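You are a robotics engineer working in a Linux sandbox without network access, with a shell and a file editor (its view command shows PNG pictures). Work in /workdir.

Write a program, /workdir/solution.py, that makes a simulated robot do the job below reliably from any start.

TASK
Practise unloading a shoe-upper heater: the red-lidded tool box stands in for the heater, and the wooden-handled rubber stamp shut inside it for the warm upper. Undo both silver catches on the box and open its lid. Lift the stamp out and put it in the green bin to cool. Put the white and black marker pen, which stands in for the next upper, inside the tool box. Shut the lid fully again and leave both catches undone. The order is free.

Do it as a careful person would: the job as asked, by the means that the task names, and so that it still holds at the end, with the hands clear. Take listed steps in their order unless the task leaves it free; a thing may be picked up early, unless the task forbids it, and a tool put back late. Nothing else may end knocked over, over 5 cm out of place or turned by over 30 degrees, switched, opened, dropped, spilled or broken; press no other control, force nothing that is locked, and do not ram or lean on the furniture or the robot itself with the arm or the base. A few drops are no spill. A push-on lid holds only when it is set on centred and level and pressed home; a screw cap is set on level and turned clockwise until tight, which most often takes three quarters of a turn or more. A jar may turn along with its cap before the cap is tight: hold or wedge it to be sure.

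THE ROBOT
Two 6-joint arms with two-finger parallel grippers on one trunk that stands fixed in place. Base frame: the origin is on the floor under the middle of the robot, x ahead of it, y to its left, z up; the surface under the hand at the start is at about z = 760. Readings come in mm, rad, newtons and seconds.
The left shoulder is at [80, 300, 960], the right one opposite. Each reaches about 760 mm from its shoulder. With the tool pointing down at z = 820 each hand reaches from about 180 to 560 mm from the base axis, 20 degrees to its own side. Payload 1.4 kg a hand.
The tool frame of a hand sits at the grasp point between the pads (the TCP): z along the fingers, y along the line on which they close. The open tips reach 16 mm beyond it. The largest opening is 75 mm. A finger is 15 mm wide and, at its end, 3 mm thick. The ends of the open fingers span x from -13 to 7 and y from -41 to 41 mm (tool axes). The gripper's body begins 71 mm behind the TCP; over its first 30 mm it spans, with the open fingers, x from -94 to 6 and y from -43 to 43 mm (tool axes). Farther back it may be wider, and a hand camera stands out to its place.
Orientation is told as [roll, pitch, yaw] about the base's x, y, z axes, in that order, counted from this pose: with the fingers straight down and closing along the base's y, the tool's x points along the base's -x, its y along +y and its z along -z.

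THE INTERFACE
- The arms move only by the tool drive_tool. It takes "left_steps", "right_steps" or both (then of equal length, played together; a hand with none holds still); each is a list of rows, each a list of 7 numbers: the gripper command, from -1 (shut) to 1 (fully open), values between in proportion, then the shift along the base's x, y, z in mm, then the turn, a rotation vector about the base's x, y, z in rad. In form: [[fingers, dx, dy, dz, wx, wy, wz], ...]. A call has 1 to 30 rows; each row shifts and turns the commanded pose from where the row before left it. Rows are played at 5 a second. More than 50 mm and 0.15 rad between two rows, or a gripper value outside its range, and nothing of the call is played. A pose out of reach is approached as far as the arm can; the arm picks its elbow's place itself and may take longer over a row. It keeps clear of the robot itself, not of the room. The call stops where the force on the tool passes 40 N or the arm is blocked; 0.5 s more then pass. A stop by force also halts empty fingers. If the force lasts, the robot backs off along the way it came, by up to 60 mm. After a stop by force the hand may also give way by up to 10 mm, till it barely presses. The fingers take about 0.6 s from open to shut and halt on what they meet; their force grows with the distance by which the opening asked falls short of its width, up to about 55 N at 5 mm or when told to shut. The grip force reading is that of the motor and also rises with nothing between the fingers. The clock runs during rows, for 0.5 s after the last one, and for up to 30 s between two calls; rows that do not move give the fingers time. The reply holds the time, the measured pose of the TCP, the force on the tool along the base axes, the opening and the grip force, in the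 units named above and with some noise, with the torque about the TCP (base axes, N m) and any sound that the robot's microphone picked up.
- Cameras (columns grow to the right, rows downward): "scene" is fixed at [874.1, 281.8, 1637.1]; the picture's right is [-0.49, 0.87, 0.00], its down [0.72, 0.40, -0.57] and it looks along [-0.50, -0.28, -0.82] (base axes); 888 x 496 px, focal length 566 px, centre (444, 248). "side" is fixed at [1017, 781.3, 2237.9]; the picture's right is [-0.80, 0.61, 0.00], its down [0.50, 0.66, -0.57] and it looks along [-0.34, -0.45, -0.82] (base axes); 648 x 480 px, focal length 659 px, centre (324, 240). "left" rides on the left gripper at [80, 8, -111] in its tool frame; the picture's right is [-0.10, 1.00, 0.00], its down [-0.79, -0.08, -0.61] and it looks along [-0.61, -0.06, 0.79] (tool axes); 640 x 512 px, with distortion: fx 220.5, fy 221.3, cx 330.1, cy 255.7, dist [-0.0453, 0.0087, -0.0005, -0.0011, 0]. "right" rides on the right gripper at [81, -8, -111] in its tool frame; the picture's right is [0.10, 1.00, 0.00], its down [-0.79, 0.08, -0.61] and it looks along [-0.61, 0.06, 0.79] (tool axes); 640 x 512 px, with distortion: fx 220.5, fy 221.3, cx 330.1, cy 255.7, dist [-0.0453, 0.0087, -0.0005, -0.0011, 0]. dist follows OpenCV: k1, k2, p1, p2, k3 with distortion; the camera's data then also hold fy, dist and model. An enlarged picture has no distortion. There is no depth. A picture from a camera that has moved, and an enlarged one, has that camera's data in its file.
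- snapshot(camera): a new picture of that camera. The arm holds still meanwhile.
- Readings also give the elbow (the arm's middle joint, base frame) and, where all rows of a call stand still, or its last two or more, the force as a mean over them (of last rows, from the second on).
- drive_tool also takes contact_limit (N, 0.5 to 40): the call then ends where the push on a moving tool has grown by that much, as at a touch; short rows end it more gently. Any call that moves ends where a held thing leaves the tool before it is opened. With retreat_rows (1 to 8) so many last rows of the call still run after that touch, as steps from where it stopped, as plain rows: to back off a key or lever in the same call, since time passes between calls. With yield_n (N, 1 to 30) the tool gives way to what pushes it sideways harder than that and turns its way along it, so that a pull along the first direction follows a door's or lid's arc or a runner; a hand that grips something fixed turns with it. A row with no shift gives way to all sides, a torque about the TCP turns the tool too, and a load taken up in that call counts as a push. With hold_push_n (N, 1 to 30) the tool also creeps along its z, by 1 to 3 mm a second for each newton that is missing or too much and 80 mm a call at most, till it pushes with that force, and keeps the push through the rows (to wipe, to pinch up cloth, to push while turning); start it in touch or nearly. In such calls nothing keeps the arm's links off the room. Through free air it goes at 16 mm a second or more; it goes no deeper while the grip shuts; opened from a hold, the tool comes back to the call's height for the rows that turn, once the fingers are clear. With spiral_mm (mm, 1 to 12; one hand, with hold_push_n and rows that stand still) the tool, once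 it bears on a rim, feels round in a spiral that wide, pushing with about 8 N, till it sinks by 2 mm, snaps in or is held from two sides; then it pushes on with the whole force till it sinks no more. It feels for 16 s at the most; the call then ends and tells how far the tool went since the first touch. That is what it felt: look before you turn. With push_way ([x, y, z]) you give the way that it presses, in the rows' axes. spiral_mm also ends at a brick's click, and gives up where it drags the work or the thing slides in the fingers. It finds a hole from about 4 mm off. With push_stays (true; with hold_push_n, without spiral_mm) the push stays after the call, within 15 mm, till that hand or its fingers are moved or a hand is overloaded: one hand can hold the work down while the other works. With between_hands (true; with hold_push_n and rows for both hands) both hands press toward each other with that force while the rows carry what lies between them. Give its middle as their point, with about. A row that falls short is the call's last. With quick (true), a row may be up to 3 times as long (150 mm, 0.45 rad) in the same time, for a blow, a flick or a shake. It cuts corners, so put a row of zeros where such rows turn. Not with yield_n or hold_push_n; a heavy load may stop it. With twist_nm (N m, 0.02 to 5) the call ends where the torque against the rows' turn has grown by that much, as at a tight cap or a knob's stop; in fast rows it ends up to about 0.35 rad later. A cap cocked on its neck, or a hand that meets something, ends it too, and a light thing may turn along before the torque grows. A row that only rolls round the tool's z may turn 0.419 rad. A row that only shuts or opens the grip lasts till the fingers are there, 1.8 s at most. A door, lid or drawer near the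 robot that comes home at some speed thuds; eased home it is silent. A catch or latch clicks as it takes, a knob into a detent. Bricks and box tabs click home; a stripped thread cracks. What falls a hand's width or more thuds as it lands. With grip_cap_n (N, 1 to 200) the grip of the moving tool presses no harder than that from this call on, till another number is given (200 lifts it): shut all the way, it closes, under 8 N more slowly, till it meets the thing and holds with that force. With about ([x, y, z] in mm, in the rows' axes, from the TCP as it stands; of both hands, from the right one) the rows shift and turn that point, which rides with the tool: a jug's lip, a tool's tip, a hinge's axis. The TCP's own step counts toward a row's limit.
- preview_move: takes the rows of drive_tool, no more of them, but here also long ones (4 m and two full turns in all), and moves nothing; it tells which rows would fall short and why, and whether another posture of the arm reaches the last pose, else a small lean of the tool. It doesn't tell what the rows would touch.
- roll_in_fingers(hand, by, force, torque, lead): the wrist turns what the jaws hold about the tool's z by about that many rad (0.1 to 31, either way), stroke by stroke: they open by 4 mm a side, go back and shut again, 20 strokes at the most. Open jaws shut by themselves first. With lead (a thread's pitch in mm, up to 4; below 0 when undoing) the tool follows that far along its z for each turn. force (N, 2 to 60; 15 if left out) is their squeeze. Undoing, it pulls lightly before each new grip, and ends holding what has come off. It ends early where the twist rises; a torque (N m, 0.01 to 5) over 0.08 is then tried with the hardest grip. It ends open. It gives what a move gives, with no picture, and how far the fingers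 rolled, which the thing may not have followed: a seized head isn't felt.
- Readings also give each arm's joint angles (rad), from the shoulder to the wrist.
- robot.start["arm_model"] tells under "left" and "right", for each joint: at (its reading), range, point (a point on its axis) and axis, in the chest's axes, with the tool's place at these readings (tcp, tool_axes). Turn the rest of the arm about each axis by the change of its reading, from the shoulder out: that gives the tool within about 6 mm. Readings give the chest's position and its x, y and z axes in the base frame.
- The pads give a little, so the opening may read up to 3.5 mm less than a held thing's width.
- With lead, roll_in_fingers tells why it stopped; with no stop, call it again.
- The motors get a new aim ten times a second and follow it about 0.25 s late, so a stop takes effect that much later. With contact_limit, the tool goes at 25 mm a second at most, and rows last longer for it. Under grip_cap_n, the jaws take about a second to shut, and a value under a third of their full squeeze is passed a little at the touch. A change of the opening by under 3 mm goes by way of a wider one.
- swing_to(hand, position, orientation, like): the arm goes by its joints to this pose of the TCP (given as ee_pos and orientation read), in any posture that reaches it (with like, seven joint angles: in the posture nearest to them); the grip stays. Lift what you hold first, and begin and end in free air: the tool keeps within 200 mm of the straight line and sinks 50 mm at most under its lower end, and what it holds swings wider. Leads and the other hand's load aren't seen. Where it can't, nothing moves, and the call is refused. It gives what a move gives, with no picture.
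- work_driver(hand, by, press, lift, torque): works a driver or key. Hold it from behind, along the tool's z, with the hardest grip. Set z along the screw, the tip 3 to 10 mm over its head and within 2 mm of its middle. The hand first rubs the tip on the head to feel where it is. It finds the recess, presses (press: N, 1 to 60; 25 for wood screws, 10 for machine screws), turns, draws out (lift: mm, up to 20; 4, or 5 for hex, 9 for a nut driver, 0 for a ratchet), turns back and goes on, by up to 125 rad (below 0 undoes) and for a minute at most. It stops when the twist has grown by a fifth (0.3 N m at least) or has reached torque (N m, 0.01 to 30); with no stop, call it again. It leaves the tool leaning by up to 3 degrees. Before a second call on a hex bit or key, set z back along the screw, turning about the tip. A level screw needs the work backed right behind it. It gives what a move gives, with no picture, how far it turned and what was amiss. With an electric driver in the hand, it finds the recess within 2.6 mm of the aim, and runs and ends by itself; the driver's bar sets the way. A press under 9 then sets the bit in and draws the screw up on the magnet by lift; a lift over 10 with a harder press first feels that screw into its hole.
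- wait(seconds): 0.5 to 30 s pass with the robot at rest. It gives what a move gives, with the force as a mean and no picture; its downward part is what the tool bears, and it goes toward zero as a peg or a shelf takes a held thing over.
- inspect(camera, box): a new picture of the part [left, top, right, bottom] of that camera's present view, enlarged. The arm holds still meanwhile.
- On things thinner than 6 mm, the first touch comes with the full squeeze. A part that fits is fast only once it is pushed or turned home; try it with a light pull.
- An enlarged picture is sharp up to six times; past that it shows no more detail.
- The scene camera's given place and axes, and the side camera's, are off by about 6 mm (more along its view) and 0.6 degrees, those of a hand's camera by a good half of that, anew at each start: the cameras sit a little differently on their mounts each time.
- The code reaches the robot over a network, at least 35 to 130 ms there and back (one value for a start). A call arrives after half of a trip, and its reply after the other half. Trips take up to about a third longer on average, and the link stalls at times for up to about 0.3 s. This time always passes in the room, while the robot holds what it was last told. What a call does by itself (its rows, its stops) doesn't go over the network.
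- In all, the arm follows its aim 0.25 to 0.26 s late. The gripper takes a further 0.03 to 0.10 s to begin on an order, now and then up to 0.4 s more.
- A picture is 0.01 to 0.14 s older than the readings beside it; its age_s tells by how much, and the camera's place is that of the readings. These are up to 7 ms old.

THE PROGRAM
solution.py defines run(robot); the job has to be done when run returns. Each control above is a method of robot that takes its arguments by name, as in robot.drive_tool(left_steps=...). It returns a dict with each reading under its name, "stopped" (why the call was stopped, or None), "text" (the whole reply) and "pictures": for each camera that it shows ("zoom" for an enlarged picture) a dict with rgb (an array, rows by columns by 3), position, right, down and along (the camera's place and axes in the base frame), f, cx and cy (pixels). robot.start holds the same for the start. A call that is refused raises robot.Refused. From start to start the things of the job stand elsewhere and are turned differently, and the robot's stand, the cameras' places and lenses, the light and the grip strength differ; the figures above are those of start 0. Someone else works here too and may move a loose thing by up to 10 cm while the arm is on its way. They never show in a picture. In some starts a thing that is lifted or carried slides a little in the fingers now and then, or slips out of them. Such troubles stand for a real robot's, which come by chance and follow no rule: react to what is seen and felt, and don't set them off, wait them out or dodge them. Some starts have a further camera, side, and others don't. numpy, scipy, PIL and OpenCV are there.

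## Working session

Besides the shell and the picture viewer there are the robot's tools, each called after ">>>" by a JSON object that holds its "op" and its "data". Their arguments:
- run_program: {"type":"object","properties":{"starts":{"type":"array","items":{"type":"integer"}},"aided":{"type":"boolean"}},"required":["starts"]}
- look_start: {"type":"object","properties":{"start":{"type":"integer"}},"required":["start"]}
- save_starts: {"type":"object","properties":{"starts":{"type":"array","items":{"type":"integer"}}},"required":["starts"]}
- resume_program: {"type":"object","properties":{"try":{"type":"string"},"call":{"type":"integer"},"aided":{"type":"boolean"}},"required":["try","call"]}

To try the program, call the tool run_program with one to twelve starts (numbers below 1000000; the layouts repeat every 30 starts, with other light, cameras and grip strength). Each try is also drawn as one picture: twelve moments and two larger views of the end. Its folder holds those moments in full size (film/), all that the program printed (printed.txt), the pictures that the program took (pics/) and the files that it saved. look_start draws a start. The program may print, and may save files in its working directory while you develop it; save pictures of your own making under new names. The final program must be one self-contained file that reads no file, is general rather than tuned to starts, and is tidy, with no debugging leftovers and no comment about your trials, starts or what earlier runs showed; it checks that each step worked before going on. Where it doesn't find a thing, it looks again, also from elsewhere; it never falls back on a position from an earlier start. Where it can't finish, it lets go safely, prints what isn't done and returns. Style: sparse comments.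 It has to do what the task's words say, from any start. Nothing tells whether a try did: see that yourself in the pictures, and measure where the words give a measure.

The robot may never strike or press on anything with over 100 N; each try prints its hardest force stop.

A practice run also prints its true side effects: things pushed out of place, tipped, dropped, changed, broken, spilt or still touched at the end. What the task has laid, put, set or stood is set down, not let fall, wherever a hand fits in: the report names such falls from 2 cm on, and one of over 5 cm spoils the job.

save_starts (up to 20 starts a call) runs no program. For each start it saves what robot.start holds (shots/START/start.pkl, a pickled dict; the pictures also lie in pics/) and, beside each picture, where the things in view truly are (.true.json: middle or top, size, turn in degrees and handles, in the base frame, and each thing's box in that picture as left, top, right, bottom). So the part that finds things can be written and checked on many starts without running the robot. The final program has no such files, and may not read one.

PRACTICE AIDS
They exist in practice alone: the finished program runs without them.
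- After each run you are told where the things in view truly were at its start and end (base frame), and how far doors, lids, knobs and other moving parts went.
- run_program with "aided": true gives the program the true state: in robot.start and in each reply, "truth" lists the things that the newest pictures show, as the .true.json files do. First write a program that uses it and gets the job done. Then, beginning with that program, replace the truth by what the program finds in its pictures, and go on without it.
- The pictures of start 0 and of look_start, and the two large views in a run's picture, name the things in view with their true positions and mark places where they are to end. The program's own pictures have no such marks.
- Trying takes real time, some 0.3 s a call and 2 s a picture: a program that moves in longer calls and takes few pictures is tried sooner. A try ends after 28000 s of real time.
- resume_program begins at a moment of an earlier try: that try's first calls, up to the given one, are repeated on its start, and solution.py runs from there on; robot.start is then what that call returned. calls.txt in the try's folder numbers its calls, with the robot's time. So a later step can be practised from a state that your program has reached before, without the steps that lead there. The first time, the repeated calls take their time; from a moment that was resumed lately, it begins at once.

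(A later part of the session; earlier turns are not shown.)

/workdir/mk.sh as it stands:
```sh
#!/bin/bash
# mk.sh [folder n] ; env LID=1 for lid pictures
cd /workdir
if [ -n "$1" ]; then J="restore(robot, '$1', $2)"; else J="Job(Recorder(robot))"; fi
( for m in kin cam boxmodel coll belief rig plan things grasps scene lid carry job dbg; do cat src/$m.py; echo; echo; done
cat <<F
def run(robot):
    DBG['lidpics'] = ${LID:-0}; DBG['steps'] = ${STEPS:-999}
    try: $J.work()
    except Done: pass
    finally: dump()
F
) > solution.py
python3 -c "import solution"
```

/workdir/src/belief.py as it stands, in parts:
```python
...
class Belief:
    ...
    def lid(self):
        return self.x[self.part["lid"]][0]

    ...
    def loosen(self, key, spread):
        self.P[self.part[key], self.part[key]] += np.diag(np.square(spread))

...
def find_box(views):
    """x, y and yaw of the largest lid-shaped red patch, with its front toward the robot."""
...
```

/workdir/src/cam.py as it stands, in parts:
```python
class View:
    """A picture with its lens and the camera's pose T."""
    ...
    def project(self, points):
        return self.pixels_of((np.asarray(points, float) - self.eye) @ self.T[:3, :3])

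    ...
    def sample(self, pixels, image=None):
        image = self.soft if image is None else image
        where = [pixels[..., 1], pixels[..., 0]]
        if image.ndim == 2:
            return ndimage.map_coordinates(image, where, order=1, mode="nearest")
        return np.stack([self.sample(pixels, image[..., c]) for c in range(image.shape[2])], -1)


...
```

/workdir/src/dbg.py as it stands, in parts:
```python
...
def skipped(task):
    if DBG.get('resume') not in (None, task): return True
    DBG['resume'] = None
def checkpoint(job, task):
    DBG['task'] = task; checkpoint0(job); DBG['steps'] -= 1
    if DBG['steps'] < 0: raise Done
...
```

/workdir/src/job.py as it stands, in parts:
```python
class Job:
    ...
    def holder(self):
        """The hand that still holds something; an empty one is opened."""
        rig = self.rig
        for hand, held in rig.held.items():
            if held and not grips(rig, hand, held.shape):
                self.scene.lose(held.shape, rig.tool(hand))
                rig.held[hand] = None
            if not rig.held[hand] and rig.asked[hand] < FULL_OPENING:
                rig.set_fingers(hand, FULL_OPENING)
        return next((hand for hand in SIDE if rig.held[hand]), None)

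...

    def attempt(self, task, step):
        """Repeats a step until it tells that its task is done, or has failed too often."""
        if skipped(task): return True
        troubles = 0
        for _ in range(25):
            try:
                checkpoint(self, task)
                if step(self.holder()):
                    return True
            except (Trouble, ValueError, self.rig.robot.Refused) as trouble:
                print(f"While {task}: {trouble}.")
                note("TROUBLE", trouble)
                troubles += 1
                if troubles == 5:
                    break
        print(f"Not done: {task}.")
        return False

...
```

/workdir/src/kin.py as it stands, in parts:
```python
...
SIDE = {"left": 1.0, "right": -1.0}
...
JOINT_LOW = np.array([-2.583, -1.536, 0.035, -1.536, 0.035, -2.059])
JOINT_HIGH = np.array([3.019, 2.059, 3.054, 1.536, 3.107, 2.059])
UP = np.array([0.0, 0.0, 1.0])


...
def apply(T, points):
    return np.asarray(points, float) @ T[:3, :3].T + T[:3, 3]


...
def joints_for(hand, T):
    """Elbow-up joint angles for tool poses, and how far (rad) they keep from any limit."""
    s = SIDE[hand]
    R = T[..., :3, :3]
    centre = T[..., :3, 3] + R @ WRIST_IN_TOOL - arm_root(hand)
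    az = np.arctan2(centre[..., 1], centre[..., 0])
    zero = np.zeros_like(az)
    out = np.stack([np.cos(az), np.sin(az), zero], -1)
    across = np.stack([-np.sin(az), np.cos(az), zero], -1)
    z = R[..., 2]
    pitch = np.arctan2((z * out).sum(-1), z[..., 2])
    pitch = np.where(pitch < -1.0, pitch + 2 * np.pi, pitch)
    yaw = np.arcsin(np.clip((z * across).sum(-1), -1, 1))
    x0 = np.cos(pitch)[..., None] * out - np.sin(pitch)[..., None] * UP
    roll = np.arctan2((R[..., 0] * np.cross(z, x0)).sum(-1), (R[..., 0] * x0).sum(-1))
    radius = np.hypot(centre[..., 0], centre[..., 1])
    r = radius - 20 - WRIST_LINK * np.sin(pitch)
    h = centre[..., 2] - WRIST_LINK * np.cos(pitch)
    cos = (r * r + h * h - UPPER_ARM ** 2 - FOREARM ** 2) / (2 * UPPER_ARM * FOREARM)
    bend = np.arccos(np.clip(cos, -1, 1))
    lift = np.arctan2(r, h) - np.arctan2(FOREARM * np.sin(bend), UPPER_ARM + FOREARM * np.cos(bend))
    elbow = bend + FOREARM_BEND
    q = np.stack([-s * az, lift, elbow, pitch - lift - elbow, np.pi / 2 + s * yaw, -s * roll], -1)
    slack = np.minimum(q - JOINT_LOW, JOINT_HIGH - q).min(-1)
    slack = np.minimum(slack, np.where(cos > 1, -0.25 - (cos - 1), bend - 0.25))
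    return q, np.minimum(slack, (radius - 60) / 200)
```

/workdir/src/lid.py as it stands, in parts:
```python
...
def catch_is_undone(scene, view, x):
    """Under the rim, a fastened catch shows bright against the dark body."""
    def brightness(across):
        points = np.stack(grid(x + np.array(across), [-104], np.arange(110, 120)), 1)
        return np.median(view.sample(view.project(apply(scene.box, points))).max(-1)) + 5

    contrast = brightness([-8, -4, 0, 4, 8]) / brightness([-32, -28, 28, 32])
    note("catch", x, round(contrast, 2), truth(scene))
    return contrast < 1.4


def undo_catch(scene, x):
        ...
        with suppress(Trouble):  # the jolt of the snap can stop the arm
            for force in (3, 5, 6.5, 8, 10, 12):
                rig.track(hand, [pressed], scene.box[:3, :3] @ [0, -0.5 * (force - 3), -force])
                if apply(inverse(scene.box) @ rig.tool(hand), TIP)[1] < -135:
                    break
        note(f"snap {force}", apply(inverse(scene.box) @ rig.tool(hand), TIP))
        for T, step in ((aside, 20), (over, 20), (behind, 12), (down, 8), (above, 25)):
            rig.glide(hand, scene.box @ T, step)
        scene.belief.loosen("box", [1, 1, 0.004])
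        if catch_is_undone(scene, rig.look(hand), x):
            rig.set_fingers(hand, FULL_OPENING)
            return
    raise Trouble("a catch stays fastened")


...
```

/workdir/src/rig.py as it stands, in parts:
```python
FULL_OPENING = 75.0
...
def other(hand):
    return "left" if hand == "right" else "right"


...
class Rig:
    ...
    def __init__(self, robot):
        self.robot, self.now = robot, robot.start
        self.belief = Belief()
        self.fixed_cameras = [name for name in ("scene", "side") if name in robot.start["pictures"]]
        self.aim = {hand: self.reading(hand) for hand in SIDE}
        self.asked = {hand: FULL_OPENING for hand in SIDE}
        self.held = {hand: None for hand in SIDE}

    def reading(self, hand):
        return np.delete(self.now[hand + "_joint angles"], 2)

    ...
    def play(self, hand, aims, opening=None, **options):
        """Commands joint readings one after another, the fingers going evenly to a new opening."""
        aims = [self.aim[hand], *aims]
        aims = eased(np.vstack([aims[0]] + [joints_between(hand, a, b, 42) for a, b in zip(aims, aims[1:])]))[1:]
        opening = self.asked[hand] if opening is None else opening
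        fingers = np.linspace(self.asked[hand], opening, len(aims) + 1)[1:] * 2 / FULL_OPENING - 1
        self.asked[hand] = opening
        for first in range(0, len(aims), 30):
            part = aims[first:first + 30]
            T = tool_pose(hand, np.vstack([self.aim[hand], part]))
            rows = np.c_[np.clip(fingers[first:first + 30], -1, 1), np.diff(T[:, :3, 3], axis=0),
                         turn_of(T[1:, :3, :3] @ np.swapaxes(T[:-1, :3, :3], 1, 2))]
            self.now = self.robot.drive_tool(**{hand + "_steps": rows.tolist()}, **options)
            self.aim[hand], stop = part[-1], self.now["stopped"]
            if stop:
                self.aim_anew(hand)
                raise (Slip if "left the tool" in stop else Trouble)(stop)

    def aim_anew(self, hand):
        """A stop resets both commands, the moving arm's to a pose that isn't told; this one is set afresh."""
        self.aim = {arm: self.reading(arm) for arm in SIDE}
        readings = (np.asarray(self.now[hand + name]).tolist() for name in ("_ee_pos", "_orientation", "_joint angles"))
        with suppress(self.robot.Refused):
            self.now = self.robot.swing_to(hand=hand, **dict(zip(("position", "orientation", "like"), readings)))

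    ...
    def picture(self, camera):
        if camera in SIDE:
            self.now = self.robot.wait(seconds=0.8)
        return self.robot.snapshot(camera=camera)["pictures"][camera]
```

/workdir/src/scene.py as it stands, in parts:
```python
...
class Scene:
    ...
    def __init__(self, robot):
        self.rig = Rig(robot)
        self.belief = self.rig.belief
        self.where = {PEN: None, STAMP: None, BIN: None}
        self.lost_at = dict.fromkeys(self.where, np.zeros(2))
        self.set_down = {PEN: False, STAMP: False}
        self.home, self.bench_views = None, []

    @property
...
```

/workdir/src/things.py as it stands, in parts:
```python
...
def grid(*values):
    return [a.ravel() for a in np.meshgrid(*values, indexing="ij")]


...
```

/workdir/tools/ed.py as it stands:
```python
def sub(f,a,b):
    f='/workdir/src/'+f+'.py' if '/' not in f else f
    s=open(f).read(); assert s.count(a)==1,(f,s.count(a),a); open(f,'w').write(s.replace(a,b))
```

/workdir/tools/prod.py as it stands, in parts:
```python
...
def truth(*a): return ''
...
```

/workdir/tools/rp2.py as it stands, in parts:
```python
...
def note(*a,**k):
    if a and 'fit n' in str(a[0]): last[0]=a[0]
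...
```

```bash
cd /workdir/tools && cp -r ../src ../src_v3 && python3 - <<'E'
from ed import sub
sub('kin','''JOINT_HIGH = np.array([3.019, 2.059, 3.054, 1.536, 3.107, 2.059])
''','''JOINT_HIGH = np.array([3.019, 2.059, 3.054, 1.536, 3.107, 2.059])
LEAST_BEND = 0.3
''')
sub('kin','''"""Elbow-up joint angles for tool poses, and how far (rad) they keep from any limit."""''','''"""Joint angles for tool poses, the elbow up and never straight, and how far (rad) they keep from any limit."""''')
sub('kin','''    bend = np.arccos(np.clip(cos, -1, 1))
''','''    exact = np.arccos(np.clip(cos, -1, 1))
    bend = np.maximum(exact, LEAST_BEND)
''')
sub('kin','-0.25 - (cos - 1), bend - 0.25))','-0.25 - (cos - 1), exact - 0.25))')
sub('rig','''        self.aim = {hand: self.reading(hand) for hand in SIDE}
        self.asked = {hand: FULL_OPENING for hand in SIDE}
        self.held = {hand: None for hand in SIDE}
''','''        self.asked = {hand: FULL_OPENING for hand in SIDE}
        self.held = {hand: None for hand in SIDE}
        self.aim = {hand: self.reading(hand) for hand in SIDE}
''')
sub('rig','''                self.aim_anew(hand)
                raise''','''                self.aim[other(hand)] = self.reading(other(hand))
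                self.aim_anew(hand)
                raise''')
sub('rig','''        """A stop resets both commands, the moving arm's to a pose that isn't told; this one is set afresh."""
        self.aim = {arm: self.reading(arm) for arm in SIDE}
''','''        """Sets an arm's command, which isn't told at the start or after a stop, to where it stands."""
        self.aim[hand] = self.reading(hand)
''')
sub('scene','''        rig = self.rig
        place = find_box([View(rig.picture(camera)) for camera in rig.fixed_cameras])
''','''        rig = self.rig
        for hand in SIDE:
            rig.aim_anew(hand)
        place = find_box([View(rig.picture(camera)) for camera in rig.fixed_cameras])
''')
sub('scene','''        self.home, self.bench_views = None, []
''','''        self.pressed_catches = set()
        self.home, self.bench_views = None, []
''')
sub('lid','''    """Under the rim, a fastened catch shows bright against the dark body."""
    def brightness(across):
        points = np.stack(grid(x + np.array(across), [-104], np.arange(110, 120)), 1)
        return np.median(view.sample(view.project(apply(scene.box, points))).max(-1)) + 5

    contrast = brightness([-8, -4, 0, 4, 8]) / brightness([-32, -28, 28, 32])
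    note("catch", x, round(contrast, 2), truth(scene))
    return contrast < 1.4
''','''    """A fastened catch shows bright against the dark body; in deep shade its tab still gleams against the lid."""
    def brightness(across, heights):
        points = np.stack(grid(x + np.array(across), [-104], heights), 1)
        return np.median(view.sample(view.project(apply(scene.box, points))).min(-1)) + 5

    plate, tab = (brightness([-8, -4, 0, 4, 8], heights) / brightness([-32, -28, 28, 32], heights)
                  for heights in (range(110, 120), range(134, 138)))
    note("catch", x, round(plate, 2), truth(scene), round(tab, 2))
    return x in scene.pressed_catches and plate < 1.35 and tab < 5.5
''')
sub('lid','''        scene.belief.loosen("box", [1, 1, 0.004])
''','''        scene.pressed_catches.add(x)
        scene.belief.loosen("box", [1, 1, 0.004])
''')
s=open('/workdir/src/job.py').read()
i=s.index('    def attempt(')
s=s[:i]+'''    def attempt(self, task):
        """Repeats a task's step until it tells that the task is done, or has failed too often."""
        if skipped(task.__name__): return True
        troubles = 0
        for _ in range(25):
            try:
                checkpoint(self, task.__name__)
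                if task(self.holder()):
                    return True
            except (Trouble, ValueError, self.rig.robot.Refused) as trouble:
                print(f"A step failed: {trouble}.")
                note("TROUBLE", trouble)
                troubles += 1
                if troubles == 5:
                    break
        return False

    def work(self):
        to_do = {self.unload: "moving the stamp from the tool box to the green bin",
                 self.load: "putting the marker pen in the tool box",
                 self.close_box: "leaving the lid shut with both catches undone"}
        if self.attempt(self.look_round):
            self.attempt(self.lay_pen_ready)
            for task in (self.unload, self.load, self.unload, self.load, self.close_box, self.close_box):
                if task in to_do and self.attempt(self.let_go) and self.attempt(task):
                    del to_do[task]
            self.attempt(self.stand_clear)
        for task in to_do.values():
            print(f"Not done: {task}.")
'''
open('/workdir/src/job.py','w').write(s)
E
cd .. && ./mk.sh
```

```text
(no output)
```

>>> {"op": "run_program", "data": {"starts": [24,34,54,117,39,47], "aided": true}}

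```text
start 24: the program ran to its end; ended at 515 s after 330 calls; force stops 0; side effects: none; picture: runs/040_start24/film.png
truly, at the start (base frame, mm): left tool box catch middle [574.0, 150.0, 880.0], turned to 0.1 degrees (shut 0.0, open 80.0); right tool box catch middle [416.0, -9.0, 880.0], turned to 0.1 degrees (shut 0.0, open 80.0); tool box lid middle [575.0, -9.0, 927.0], turned to -0.0 degrees (shut 0.0, open 105.0); counting bin middle [297.0, -164.0, 795.0], turned 33.0 degrees; marker pen middle [544.0, -308.0, 769.0], turned 13.0 degrees; tool box middle [575.0, -9.0, 821.0], turned -135.0 degrees; ink pad middle [438.0, -438.0, 768.0], turned -135.0 degrees; paper packing slip middle [161.0, -281.0, 760.0], its own corners [[173.0, -191.0, 761.0], [72.0, -299.0, 760.0], [148.0, -371.0, 760.0], [249.0, -262.0, 761.0]], 100% lying open; battery fan speed dial middle [582.0, -540.0, 807.0], turned to 0.0 degrees (shut 0.0, open 120.0); battery fan vanes middle [579.0, -568.0, 1025.0], turned to 0.0 degrees (shut 0.0, open 180.0); battery fan middle [576.0, -609.0, 959.0], turned 175.0 degrees; reject bin middle [732.0, -484.0, 805.0], turned -135.0 degrees; small washer middle [788.0, -373.0, 765.0], turned -113.0 degrees; small washer middle [816.0, -382.0, 766.0], turned -84.0 degrees
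truly, at the end (base frame, mm): left tool box catch middle [563.0, 169.0, 864.0], turned to 54.0 degrees (shut 0.0, open 80.0); right tool box catch middle [397.0, 18.0, 854.0], turned to 80.0 degrees (shut 0.0, open 80.0); tool box lid middle [565.0, 1.0, 927.0], turned to -0.0 degrees (shut 0.0, open 105.0); rubber stamp middle [293.0, -166.0, 803.0], turned -55.0 degrees; counting bin middle [297.0, -164.0, 795.0], turned 33.0 degrees; tool box middle [565.0, 1.0, 821.0], turned -138.0 degrees; battery fan vanes middle [579.0, -568.0, 1025.0], turned to 0.0 degrees (shut 0.0, open 180.0); ink pad middle [438.0, -438.0, 768.0], turned -135.0 degrees; paper packing slip middle [161.0, -281.0, 760.0], its own corners [[173.0, -191.0, 761.0], [72.0, -299.0, 760.0], [148.0, -371.0, 760.0], [249.0, -262.0, 761.0]], 100% lying open; battery fan middle [576.0, -609.0, 959.0], turned 175.0 degrees; battery fan speed dial middle [582.0, -540.0, 807.0], turned to 0.0 degrees (shut 0.0, open 120.0)
truly, parts that move: left tool box catch turns from 0 (shut) to 80 (open) degrees: 0.1 at the start, 0 to 54 on the way, 54 at the end; right tool box catch turns from 0 (shut) to 80 (open) degrees: 0.1 at the start, 0 to 80 on the way, 80 at the end; tool box lid turns from 0 (shut) to 105 (open) degrees: -0 at the start, -0 to 105 on the way, -0 at the end; battery fan speed dial turns from 0 (shut) to 120 (open) degrees: 0 at the start, 0 to 0 on the way, 0 at the end; battery fan vanes turns from 0 (shut) to 180 (open) degrees: 0 at the start, 0 to 0 on the way, 0 at the end
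A step failed: the lid doesn't come up with the finger.
A step failed: stopped in row 1 (left hand): the arm was blocked (hand on something outside); the commanded pose is now the measured one.
A step failed: the marker pen met something on its way down.

start 34: the program ran to its end; ended at 413 s after 266 calls; force stops 0; side effects: none; picture: runs/040_start34/film.png
truly, at the start (base frame, mm): left tool box catch middle [500.0, 212.0, 880.0], turned to 0.1 degrees (shut 0.0, open 80.0); right tool box catch middle [500.0, -12.0, 880.0], turned to 0.1 degrees (shut 0.0, open 80.0); tool box lid middle [613.0, 100.0, 927.0], turned to -0.0 degrees (shut 0.0, open 105.0); counting bin middle [514.0, -222.0, 795.0], turned -16.0 degrees; marker pen middle [717.0, -194.0, 769.0], turned 87.0 degrees; tool box middle [612.0, 100.0, 821.0], turned -90.0 degrees; paper packing slip middle [512.0, -385.0, 760.0], its own corners [[457.0, -313.0, 761.0], [462.0, -461.0, 760.0], [567.0, -457.0, 760.0], [562.0, -309.0, 761.0]], 100% lying open; washer middle [771.0, 462.0, 774.0], turned 63.0 degrees; ink pad middle [820.0, -300.0, 768.0], turned -90.0 degrees; washer middle [721.0, 554.0, 770.0], turned 23.0 degrees; washer middle [705.0, 581.0, 771.0], turned 153.0 degrees; washer middle [775.0, 486.0, 772.0], turned 100.0 degrees; washer middle [732.0, 561.0, 768.0], turned 17.0 degrees; washer middle [723.0, 579.0, 765.0], turned 152.0 degrees; washer middle [770.0, 516.0, 772.0], turned -175.0 degrees; washer middle [753.0, 547.0, 771.0], turned -28.0 degrees
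truly, at the end (base frame, mm): left tool box catch middle [485.0, 210.0, 854.0], turned to 80.0 degrees (shut 0.0, open 80.0); right tool box catch middle [488.0, -14.0, 854.0], turned to 80.0 degrees (shut 0.0, open 80.0); tool box lid middle [612.0, 100.0, 927.0], turned to -0.0 degrees (shut 0.0, open 105.0); rubber stamp middle [512.0, -224.0, 803.0], turned -79.0 degrees; counting bin middle [514.0, -222.0, 795.0], turned -16.0 degrees; tool box middle [612.0, 100.0, 821.0], turned -89.0 degrees; paper packing slip middle [512.0, -385.0, 760.0], its own corners [[457.0, -313.0, 761.0], [462.0, -461.0, 760.0], [567.0, -457.0, 760.0], [562.0, -309.0, 761.0]], 100% lying open
truly, parts that move: left tool box catch turns from 0 (shut) to 80 (open) degrees: 0.1 at the start, -0 to 80 on the way, 80 at the end; right tool box catch turns from 0 (shut) to 80 (open) degrees: 0.1 at the start, 0 to 80 on the way, 80 at the end; tool box lid turns from 0 (shut) to 105 (open) degrees: -0 at the start, -0 to 105 on the way, -0 at the end; battery fan vanes turns from 0 (shut) to 180 (open) degrees: 0 at the start, 0 to 0 on the way, 0 at the end; battery fan speed dial turns from 0 (shut) to 120 (open) degrees: 0 at the start, 0 to 0 on the way, 0 at the end

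start 54: the program ran to its end; ended at 741 s after 458 calls; force stops 0; side effects: none; picture: runs/040_start54/film.png
truly, at the start (base frame, mm): left tool box catch middle [574.0, 150.0, 880.0], turned to 0.1 degrees (shut 0.0, open 80.0); right tool box catch middle [416.0, -9.0, 880.0], turned to 0.1 degrees (shut 0.0, open 80.0); tool box lid middle [575.0, -9.0, 927.0], turned to -0.0 degrees (shut 0.0, open 105.0); counting bin middle [297.0, -164.0, 795.0], turned 33.0 degrees; marker pen middle [544.0, -308.0, 769.0], turned 13.0 degrees; tool box middle [575.0, -9.0, 821.0], turned -135.0 degrees; ink pad middle [438.0, -438.0, 768.0], turned -135.0 degrees; paper packing slip middle [161.0, -281.0, 760.0], its own corners [[173.0, -191.0, 761.0], [72.0, -299.0, 760.0], [148.0, -371.0, 760.0], [249.0, -262.0, 761.0]], 100% lying open; battery fan speed dial middle [582.0, -540.0, 807.0], turned to 0.0 degrees (shut 0.0, open 120.0); battery fan vanes middle [579.0, -568.0, 1025.0], turned to 0.0 degrees (shut 0.0, open 180.0); battery fan middle [576.0, -609.0, 959.0], turned 175.0 degrees; reject bin middle [732.0, -484.0, 805.0], turned -135.0 degrees; small washer middle [778.0, -344.0, 765.0], turned -106.0 degrees; rusty small nut middle [728.0, -509.0, 769.0], turned -90.0 degrees; small washer middle [791.0, -324.0, 766.0], turned -81.0 degrees; small washer middle [788.0, -373.0, 765.0], turned -113.0 degrees
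truly, at the end (base frame, mm): left tool box catch middle [571.0, 159.0, 854.0], turned to 80.0 degrees (shut 0.0, open 80.0); right tool box catch middle [407.0, 6.0, 854.0], turned to 80.0 degrees (shut 0.0, open 80.0); tool box lid middle [574.0, -9.0, 927.0], turned to -0.0 degrees (shut 0.0, open 105.0); rubber stamp middle [292.0, -164.0, 803.0], turned -127.0 degrees; counting bin middle [297.0, -164.0, 795.0], turned 33.0 degrees; tool box middle [574.0, -9.0, 821.0], turned -137.0 degrees; battery fan vanes middle [579.0, -568.0, 1025.0], turned to 0.0 degrees (shut 0.0, open 180.0); ink pad middle [438.0, -438.0, 768.0], turned -135.0 degrees; paper packing slip middle [161.0, -281.0, 760.0], its own corners [[173.0, -191.0, 761.0], [72.0, -299.0, 760.0], [148.0, -371.0, 760.0], [249.0, -262.0, 761.0]], 100% lying open; battery fan middle [576.0, -609.0, 959.0], turned 175.0 degrees; battery fan speed dial middle [582.0, -540.0, 807.0], turned to 0.0 degrees (shut 0.0, open 120.0)
truly, parts that move: left tool box catch turns from 0 (shut) to 80 (open) degrees: 0.1 at the start, 0.1 to 80 on the way, 80 at the end; right tool box catch turns from 0 (shut) to 80 (open) degrees: 0.1 at the start, 0.1 to 80 on the way, 80 at the end; tool box lid turns from 0 (shut) to 105 (open) degrees: -0 at the start, -0 to 105 on the way, -0 at the end; battery fan speed dial turns from 0 (shut) to 120 (open) degrees: 0 at the start, 0 to 0 on the way, 0 at the end; battery fan vanes turns from 0 (shut) to 180 (open) degrees: 0 at the start, 0 to 0 on the way, 0 at the end
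A step failed: the finger doesn't get past the lid's lip.
A step failed: the finger doesn't get past the lid's lip.
A step failed: the finger doesn't get past the lid's lip.
A step failed: the finger doesn't get past the lid's lip.

start 117: the program ran to its end; ended at 539 s after 326 calls; force stops 0; side effects: none; picture: runs/040_start117/film.png
truly, at the start (base frame, mm): left tool box catch middle [450.0, 162.0, 880.0], turned to 0.1 degrees (shut 0.0, open 80.0); right tool box catch middle [450.0, -62.0, 880.0], turned to 0.1 degrees (shut 0.0, open 80.0); tool box lid middle [563.0, 50.0, 927.0], turned to -0.0 degrees (shut 0.0, open 105.0); counting bin middle [486.0, -267.0, 795.0], turned -129.0 degrees; marker pen middle [735.0, -92.0, 769.0], turned -125.0 degrees; tool box middle [562.0, 50.0, 821.0], turned -90.0 degrees; paper packing slip middle [462.0, -435.0, 760.0], its own corners [[407.0, -363.0, 761.0], [412.0, -511.0, 760.0], [517.0, -507.0, 760.0], [512.0, -359.0, 761.0]], 100% lying open; ink pad middle [770.0, -350.0, 768.0], turned -90.0 degrees; washer middle [633.0, 464.0, 772.0], turned -119.0 degrees; washer middle [667.0, 449.0, 770.0], turned -127.0 degrees; washer middle [659.0, 472.0, 772.0], turned 106.0 degrees; washer middle [644.0, 508.0, 770.0], turned -50.0 degrees; washer middle [691.0, 417.0, 771.0], turned 115.0 degrees; washer middle [698.0, 444.0, 768.0], turned -146.0 degrees; washer middle [671.0, 504.0, 770.0], turned 23.0 degrees; washer middle [655.0, 531.0, 771.0], turned 153.0 degrees
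truly, at the end (base frame, mm): left tool box catch middle [430.0, 174.0, 854.0], turned to 80.0 degrees (shut 0.0, open 80.0); right tool box catch middle [433.0, -50.0, 854.0], turned to 80.0 degrees (shut 0.0, open 80.0); tool box lid middle [557.0, 63.0, 927.0], turned to -0.0 degrees (shut 0.0, open 105.0); rubber stamp middle [484.0, -263.0, 803.0], turned -66.0 degrees; counting bin middle [486.0, -267.0, 795.0], turned -129.0 degrees; tool box middle [557.0, 63.0, 821.0], turned -89.0 degrees; paper packing slip middle [462.0, -435.0, 760.0], its own corners [[407.0, -363.0, 761.0], [412.0, -511.0, 760.0], [517.0, -507.0, 760.0], [512.0, -359.0, 761.0]], 100% lying open
truly, parts that move: left tool box catch turns from 0 (shut) to 80 (open) degrees: 0.1 at the start, 0 to 80 on the way, 80 at the end; right tool box catch turns from 0 (shut) to 80 (open) degrees: 0.1 at the start, 0 to 80 on the way, 80 at the end; tool box lid turns from 0 (shut) to 105 (open) degrees: -0 at the start, -0 to 105 on the way, -0 at the end; battery fan vanes turns from 0 (shut) to 180 (open) degrees: 0 at the start, 0 to 0 on the way, 0 at the end; battery fan speed dial turns from 0 (shut) to 120 (open) degrees: 0 at the start, 0 to 0 on the way, 0 at the end

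start 39: the program ran to its end; ended at 1137 s after 547 calls; force stops 0; side effects: none; picture: runs/040_start39/film.png
truly, at the start (base frame, mm): left tool box catch middle [574.0, 220.0, 880.0], turned to 0.1 degrees (shut 0.0, open 80.0); right tool box catch middle [416.0, 62.0, 880.0], turned to 0.1 degrees (shut 0.0, open 80.0); tool box lid middle [575.0, 62.0, 927.0], turned to -0.0 degrees (shut 0.0, open 105.0); rubber stamp middle [541.0, 25.0, 803.0], turned -135.0 degrees; counting bin middle [306.0, -118.0, 795.0], turned -68.0 degrees; marker pen middle [404.0, -231.0, 769.0], turned -129.0 degrees; tool box middle [575.0, 62.0, 821.0], turned -135.0 degrees; ink pad middle [438.0, -368.0, 768.0], turned -135.0 degrees; battery fan speed dial middle [582.0, -469.0, 807.0], turned to 0.0 degrees (shut 0.0, open 120.0); paper packing slip middle [161.0, -210.0, 760.0], its own corners [[173.0, -120.0, 761.0], [72.0, -228.0, 760.0], [148.0, -300.0, 760.0], [249.0, -192.0, 761.0]], 100% lying open; battery fan middle [576.0, -539.0, 959.0], turned 175.0 degrees; battery fan vanes middle [579.0, -497.0, 1025.0], turned to 0.0 degrees (shut 0.0, open 180.0); reject bin middle [732.0, -414.0, 805.0], turned -135.0 degrees; rusty small nut middle [728.0, -438.0, 769.0], turned -90.0 degrees; small washer middle [778.0, -273.0, 765.0], turned -106.0 degrees; small washer middle [788.0, -302.0, 765.0], turned -113.0 degrees
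truly, at the end (base frame, mm): left tool box catch middle [563.0, 232.0, 854.0], turned to 80.0 degrees (shut 0.0, open 80.0); right tool box catch middle [404.0, 75.0, 854.0], turned to 80.0 degrees (shut 0.0, open 80.0); tool box lid middle [571.0, 64.0, 927.0], turned to -0.0 degrees (shut 0.0, open 105.0); rubber stamp middle [306.0, -115.0, 803.0], turned -157.0 degrees; counting bin middle [306.0, -118.0, 795.0], turned -68.0 degrees; tool box middle [571.0, 64.0, 821.0], turned -135.0 degrees; battery fan vanes middle [579.0, -497.0, 1025.0], turned to 0.0 degrees (shut 0.0, open 180.0); ink pad middle [438.0, -368.0, 768.0], turned -135.0 degrees; battery fan middle [576.0, -539.0, 959.0], turned 175.0 degrees; paper packing slip middle [161.0, -210.0, 760.0], its own corners [[173.0, -120.0, 761.0], [72.0, -228.0, 760.0], [148.0, -300.0, 760.0], [249.0, -192.0, 761.0]], 100% lying open; battery fan speed dial middle [582.0, -469.0, 807.0], turned to 0.0 degrees (shut 0.0, open 120.0)
truly, parts that move: left tool box catch turns from 0 (shut) to 80 (open) degrees: 0.1 at the start, 0 to 80 on the way, 80 at the end; right tool box catch turns from 0 (shut) to 80 (open) degrees: 0.1 at the start, 0 to 80 on the way, 80 at the end; tool box lid turns from 0 (shut) to 105 (open) degrees: -0 at the start, -0 to 105 on the way, -0 at the end; battery fan speed dial turns from 0 (shut) to 120 (open) degrees: 0 at the start, 0 to 0 on the way, 0 at the end; battery fan vanes turns from 0 (shut) to 180 (open) degrees: 0 at the start, 0 to 0 on the way, 0 at the end
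A step failed: stopped in row 10 (right hand): the held thing left the tool; the commanded pose is now the measured one.
A step failed: the marker pen can't be found.
A step failed: the marker pen can't be found.
A step failed: the marker pen is no longer where it was.
A step failed: the marker pen is no longer where it was.
A step failed: the marker pen can't be found.
A step failed: the marker pen can't be found.
A step failed: the marker pen can't be found.
A step failed: the marker pen can't be found.

start 47: the program ran to its end; ended at 403 s after 252 calls; force stops 0; side effects: none; picture: runs/040_start47/film.png
truly, at the start (base frame, mm): left tool box catch middle [574.0, 150.0, 880.0], turned to 0.1 degrees (shut 0.0, open 80.0); right tool box catch middle [416.0, -9.0, 880.0], turned to 0.1 degrees (shut 0.0, open 80.0); tool box lid middle [575.0, -9.0, 927.0], turned to -0.0 degrees (shut 0.0, open 105.0); counting bin middle [294.0, -153.0, 795.0], turned -120.0 degrees; marker pen middle [499.0, -320.0, 769.0], turned 167.0 degrees; tool box middle [575.0, -9.0, 821.0], turned -135.0 degrees; ink pad middle [438.0, -438.0, 768.0], turned -135.0 degrees; paper packing slip middle [161.0, -281.0, 760.0], its own corners [[173.0, -191.0, 761.0], [72.0, -299.0, 760.0], [148.0, -371.0, 760.0], [249.0, -262.0, 761.0]], 100% lying open; battery fan speed dial middle [582.0, -540.0, 807.0], turned to 0.0 degrees (shut 0.0, open 120.0); battery fan vanes middle [579.0, -568.0, 1025.0], turned to 0.0 degrees (shut 0.0, open 180.0); battery fan middle [576.0, -609.0, 959.0], turned 175.0 degrees; reject bin middle [732.0, -484.0, 805.0], turned -135.0 degrees; small washer middle [788.0, -373.0, 765.0], turned -113.0 degrees
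truly, at the end (base frame, mm): left tool box catch middle [559.0, 164.0, 854.0], turned to 80.0 degrees (shut 0.0, open 80.0); right tool box catch middle [400.0, 6.0, 854.0], turned to 80.0 degrees (shut 0.0, open 80.0); tool box lid middle [568.0, -4.0, 927.0], turned to -0.0 degrees (shut 0.0, open 105.0); counting bin middle [294.0, -153.0, 795.0], turned -120.0 degrees; tool box middle [567.0, -4.0, 821.0], turned -135.0 degrees; battery fan vanes middle [579.0, -568.0, 1025.0], turned to 0.0 degrees (shut 0.0, open 180.0); ink pad middle [438.0, -438.0, 768.0], turned -135.0 degrees; paper packing slip middle [161.0, -281.0, 760.0], its own corners [[173.0, -191.0, 761.0], [72.0, -299.0, 760.0], [148.0, -371.0, 760.0], [249.0, -262.0, 761.0]], 100% lying open; battery fan middle [576.0, -609.0, 959.0], turned 175.0 degrees; battery fan speed dial middle [582.0, -540.0, 807.0], turned to 0.0 degrees (shut 0.0, open 120.0)
truly, parts that move: left tool box catch turns from 0 (shut) to 80 (open) degrees: 0.1 at the start, -0 to 80 on the way, 80 at the end; right tool box catch turns from 0 (shut) to 80 (open) degrees: 0.1 at the start, 0 to 80 on the way, 80 at the end; tool box lid turns from 0 (shut) to 105 (open) degrees: -0 at the start, -0 to 105 on the way, -0 at the end; battery fan speed dial turns from 0 (shut) to 120 (open) degrees: 0 at the start, 0 to 0 on the way, 0 at the end; battery fan vanes turns from 0 (shut) to 180 (open) degrees: 0 at the start, 0 to 0 on the way, 0 at the end
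```

```bash
cd /workdir && ./nn 40.24 | grep -v "again\|green bin\|checkpoint" | cut -c1-170 | sed -n 1,130p
```

```text
26 marker pen [545.7 -304.9 769] match 0.80 share 0.75 [1417]
26 survey marker pen [233.2 183.7 9] up 1.0 err [1.7 3.1 0] yaw -1
31 come_to_box 8 True
31 catch 112.0 2.82 box [582.6 -9.7] -135.1 true [576 -11] -135.0 [0.1, 0.1, -0.0] 4.05
42 snap 8 [111.7 -143 128.5]
49 catch 112.0 0.84 box [583.7 -9.3] -135.1 true [577.7 -13.4] -134.0 [0.1, 63.7, -0.0] 2.14
55 come_to_box 30 True
55 catch -112.0 2.55 box [584.3 -9.2] -135.1 true [577.7 -13.4] -134.0 [0.1, 63.7, -0.0] 1.82
64 settle 4 19.0
70 snap 10 [-106 -143.5 126.9]
77 catch -112.0 0.57 box [585 -8.3] -135.2 true [580 -13] -135.0 [39.3, 64.4, -0.0] 0.75
78 stroke left [0 -90 0 0 80]
83 come_to_box 18 True
91 settle 4 75.4
95 @ ('lift', 4) tip [-7.2 -60.3 208.7] depth 22 a 25.3 lag [27.8 29.7] 74.5 
101 read_lid [0.94, 0.05]
101 place_box [3, 3, 0.012] box [588.2 -14.2] -135.0 true [581 -14] -135.0 [40.0, 65.5, -0.0]
101 TROUBLE the lid doesn't come up with the finger
106 come_to_box 30 True
106 catch 112.0 0.71 box [588.3 -14.2] -135.0 true [582 -15] -135.0 [40.0, 65.6, -0.0] 0.69
111 come_to_box 35 True
111 catch -112.0 0.59 box [588.3 -14.1] -135.0 true [582 -15] -135.0 [40.0, 65.6, -0.0] 0.75
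111 stroke left [0 -90 0 0 88]
116 come_to_box 30 True
120 stopped stopped in row 1 (left hand): the arm was blocked (hand on something outside); the commanded pose is now the measured one
128 read_lid [0.95, 0.06]
128 place_box [3, 3, 0.012] box [588.7 -14.8] -135.0 true [582 -15] -135.0 [40.2, 65.9, -0.0]
128 TROUBLE stopped in row 1 (left hand): the arm was blocked (hand on something outside); the commanded pose is now the measured one
133 come_to_box 30 True
133 catch 112.0 0.84 box [588.7 -14.8] -135.0 true [582 -15] -135.0 [40.2, 65.9, -0.0] 0.74
138 come_to_box 10 True
138 catch -112.0 0.62 box [588.7 -14.8] -135.0 true [582 -15] -135.0 [40.2, 65.9, -0.0] 0.75
138 stroke left [0 -90 0 0 88]
143 come_to_box 30 True
152 @ ('lift', 4) tip [0.5 -103.2 135.1] depth 0 a 3.0 lag [-16.6 -46.9] 74.7 
153 @ ('lift', 10) tip [0.6 -98.9 160.9] depth 0 a 10.2 lag [-6.3 -27.4] 74.8 
154 @ ('lift', 20) tip [0.9 -90.7 190.6] depth 0 a 18.7 lag [-4.6 -26.7] 74.8 
155 @ ('carry', 32, 14) tip [-0.7 -57.1 232.9] depth 14 a 31.5 lag [-3.9 -31.2] 74.8 
156 @ ('carry', 44, (20)) tip [-1.2 -25.3 266.9] depth 20 a 43.3 lag [-4.4 -20.4] 57.9 
157 @ ('carry', 54, (22)) tip [-2.2 3.6 290.9] depth 25 a 52.3 lag [-3.3 -21.9] 40.5 
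158 @ ('carry', 62, (27)) tip [-2.6 32.9 305.7] depth 39 a 57.6 lag [-2.7 -20.2] 23.6 
159 @ pinch tip [-1.8 33 309.5] depth 31 a 60.1 lag [-1.9 -19] 18.7 
160 @ ('swing', 72, (39.0)) tip [-2.2 76.8 330.8] depth 2 a 81.4 lag [-3.8 0.8] 7.9 
161 @ ('swing', 80, (39.0)) tip [-3.2 105.7 334.3] depth 14 a 86.1 lag [-3.7 6.6] 7.6 
162 @ ('swing', 87.5, (34.875)) tip [-4.7 127 336.2] depth 21 a 90.0 lag [-5.5 7.4] 7.5 
163 @ ('swing', 95, (30.75)) tip [-5.5 147.7 291.2] depth 69 a 81.3 lag [-2.9 -36.7] 8.6 
172 read_lid [0.0, 1.0]
172 place_box [3, 3, 0.012] box [590.3 -17.7] -134.3 true [582.7 -17.4] -134.0 [50.3, 75.6, 105.0]
177 stamp [231.3 -328.9 776] match 0.82 share 0.13 [157, 309, 238]
177 stamp [557 -53 803] match 0.75 share 0.77 [1407, 471, 661]
177 seek stamp [48.5 0.8 43] up 1.0 err [10 -1 0] yaw -1
177 grasp right 6796 [-3 -5.2 23.2] z [-1.5 2.1 -9.7] y [-8.8 4.1 2.2]
182 stamp [556.5 -51 803] match 0.72 share 0.73 [1721, 738, 904]
182 stamp [557 -51.7 803] match 0.72 share 0.73 [1718]
182 grasp right 6796 [-3 -5.2 23.2] z [-1.5 2.1 -9.7] y [-8.8 4.1 2.2]
187 stamp [553.9 -55.5 803] match 0.69 share 0.68 [1438, 827, 947]
187 stamp [554 -55.7 803] match 0.69 share 0.68 [1422]
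187 grasp right 6796 [-3 -5.2 23.2] z [-1.5 2.1 -9.7] y [-8.8 4.1 2.2]
191 down [0.4 -0.3 0.6]
192 gripped 29.1 [-0.3 -1.6 -2.6]
193 place [300.9 -102 43] z [-2.4 -1 -9.7] y [-5.6 -8 2.2]
197 place [309 -104.3 43] z [-2.4 -1 -9.7] y [-5.6 -8 2.2]
201 place [309 -104.3 43] z [-2.4 -1 -9.7] y [-5.6 -8 2.2]
205 settle 4 0.8
207 set down [-1.6 -0.3 -1.8] [-0.4 0 4.5]
214 stamp [298.9 -165.5 803] match 0.89 share 0.79 [2840, 1764, 1528]
214 stamp [298.6 -165.3 803] match 0.89 share 0.79 [2745]
214 grasp right 45500 [-16.9 0 24.7] z [-5.4 3.5 -7.7] y [-5.5 -8.4 0]
218 marker pen [553.9 -311.9 769] match 0.65 share 0.53 [390]
218 marker pen [455.2 -458.1 769] match 0.52 share 0.53 [711]
218 marker pen [544.1 -313.2 769] match 0.66 share 0.53 [389]
218 grasp right 45500 [-16.9 0 24.7] z [-5.3 3.6 -7.7] y [-5.6 -8.3 0]
223 marker pen [558.5 -309.2 769] match 0.56 share 0.43 [184]
223 marker pen [693.5 -351.2 769] match 0.59 share 0.12 [77]
223 marker pen [679.5 -350.9 769] match 0.52 share 0.13 [72]
223 marker pen [542.8 -311.8 769] match 0.51 share 0.42 [201]
223 grasp right 45500 [-16.9 0 24.7] z [-5.3 3.6 -7.7] y [-5.6 -8.3 0]
225 down [-2.2 -0.5 -2.7]
226 gripped 15.6 [-3.1 -0.1 -3.7]
227 handover [(16), (10), (-90), (0), (20.0)] [(130), (-20), (190), (160), (0), (40)]
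241 settle 4 4.8
242 taken 16.6 15.6 [1 0.7 -7.9] [-1 -2.2 1.9]
245 place [0 30 22.7] z [1.1 5.1 -8.5] y [-1 8.6 5]
250 place [0 30 22.7] z [1.1 5.1 -8.5] y [-1 8.6 5]
254 place [0 30 22.7] z [1.1 5.1 -8.5] y [-1 8.6 5]
256 set down [5.4 -2.6 22.1] [18.6 -9.3 28.3]
257 TROUBLE the marker pen met something on its way down
257 place [0 30 22.7] z [1.1 5.1 -8.5] y [-1 8.6 5]
260 place [0 30 22.7] z [1.1 5.1 -8.5] y [-1 8.6 5]
264 place [0 30 22.7] z [1.1 5.1 -8.5] y [-1 8.6 5]
269 settle 4 3.9
271 set down [-2.3 2.1 6.5] [14 -5.5 18.6]
278 marker pen [600 -39.1 773] match 0.83 share 0.96 [1016]
278 marker pen [600.8 -38.7 773] match 0.83 share 0.96 [1016]
278 stroke right [155 90 15 30 72]
285 @ pinch tip [141.1 179.4 307.4] depth 69 a 94.9 lag [-6.3 -7.3] 14.1 
286 @ ('swing', 100, 23) tip [138.7 155.9 317.2] depth 68 a 88.1 lag [0.9 -11.2] 13.3 
287 @ ('swing', 94, 23) tip [138.6 134.1 323.8] depth 57 a 84.1 lag [-0.9 -5.8] 13.3 
288 @ ('swing', 86, 23) tip [138.8 105.9 329.3] depth 40 a 80.1 lag [-2.4 3.4] 13.4 
289 @ pinch tip [138.8 105.9 329.1] depth 41 a 79.8 lag [-2.4 3.4] 13.8 
290 @ ('swing', 75, 23) tip [137.4 67.5 328.2] depth 4 a 78.3 lag [-3.2 5.8] 13.3 
291 @ ('swing', 64, 23) tip [136.8 33.8 319.1] depth 0 a 69.7 lag [-1.4 5.4] 14.0 
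292 @ ('swing', 56, 23) tip [137.7 13.9 307.3] depth 9 a 61.1 lag [2.5 8.4] 14.9 
293 @ ('swing', 50, 23) tip [136.8 -3.8 296] depth 9 a 55.3 lag [1.2 13.2] 20.7 
295 @ loose tip [135.5 -2.7 271.7] depth 45 a 43.4 lag [-1.1 -0.1] 75.0 
296 @ ('carry', 30, (45)) tip [144.9 -31.1 220.1] depth 44 a 30.8 lag [1.1 -6.2] 75.0 
297 @ ('carry', 22, (44)) tip [144.7 -50.2 183.3] depth 43 a 23.1 lag [-2.9 -5.2] 75.0 
298 @ ('carry', 20, 24) tip [149.2 -67.3 183.1] depth 27 a 20.7 lag [-0.4 -14.9] 75.0 
301 place_box [15, 15, 0.06] box [573.9 -3.3] -137.4 true [566.7 -2.5] -137.0 [53.5, 79.3, 23.9]
301 half 21.5050097137017 box [573.9 -3.3] -137.4 true [566.7 -2.5] -137.0 [53.5, 79.3, 23.9]
302 @ ('carry', 14, 12) tip [155.1 -83.1 171.4] depth 14 a 15.2 lag [-0.4 -9.4] 75.0 
303 @ ('carry', 6, 8) tip [155.4 -90.8 146.4] depth 11 a 7.4 lag [0.2 -7.7] 75.0 
304 @ ('carry', 1.2, 5) tip [156 -92.5 131.1] depth 10 a 2.8 lag [2.7 -10.6] 75.0 
305 @ ('carry', 1.2, -7) tip [158 -105.4 131] depth 0 a 1.9 lag [2.1 -9.4] 75.0 
306 heard thud
306 @ down tip [157.1 -110.5 114.5] depth 0 a -2.5 lag [-1.4 7] 75.0 
312 read_lid [0.95, 0.04]
312 place_box [3, 3, 0.012] box [573.1 -0.6] -137.8 true [567.1 -0.2] -138.0 [54.0, 80.0, -0.0]
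319 come_to_box 25 True
319 catch 112.0 0.92 box [573.1 -0.6] -137.8 true [567.1 -0.2] -138.0 [54.0, 80.0, -0.0] 0.66
324 come_to_box 9 True
324 catch -112.0 0.77 box [573.1 -0.5] -137.8 true [567.1 -0.2] -138.0 [54.0, 80.0, -0.0] 0.67
329 ajar 0.08
```

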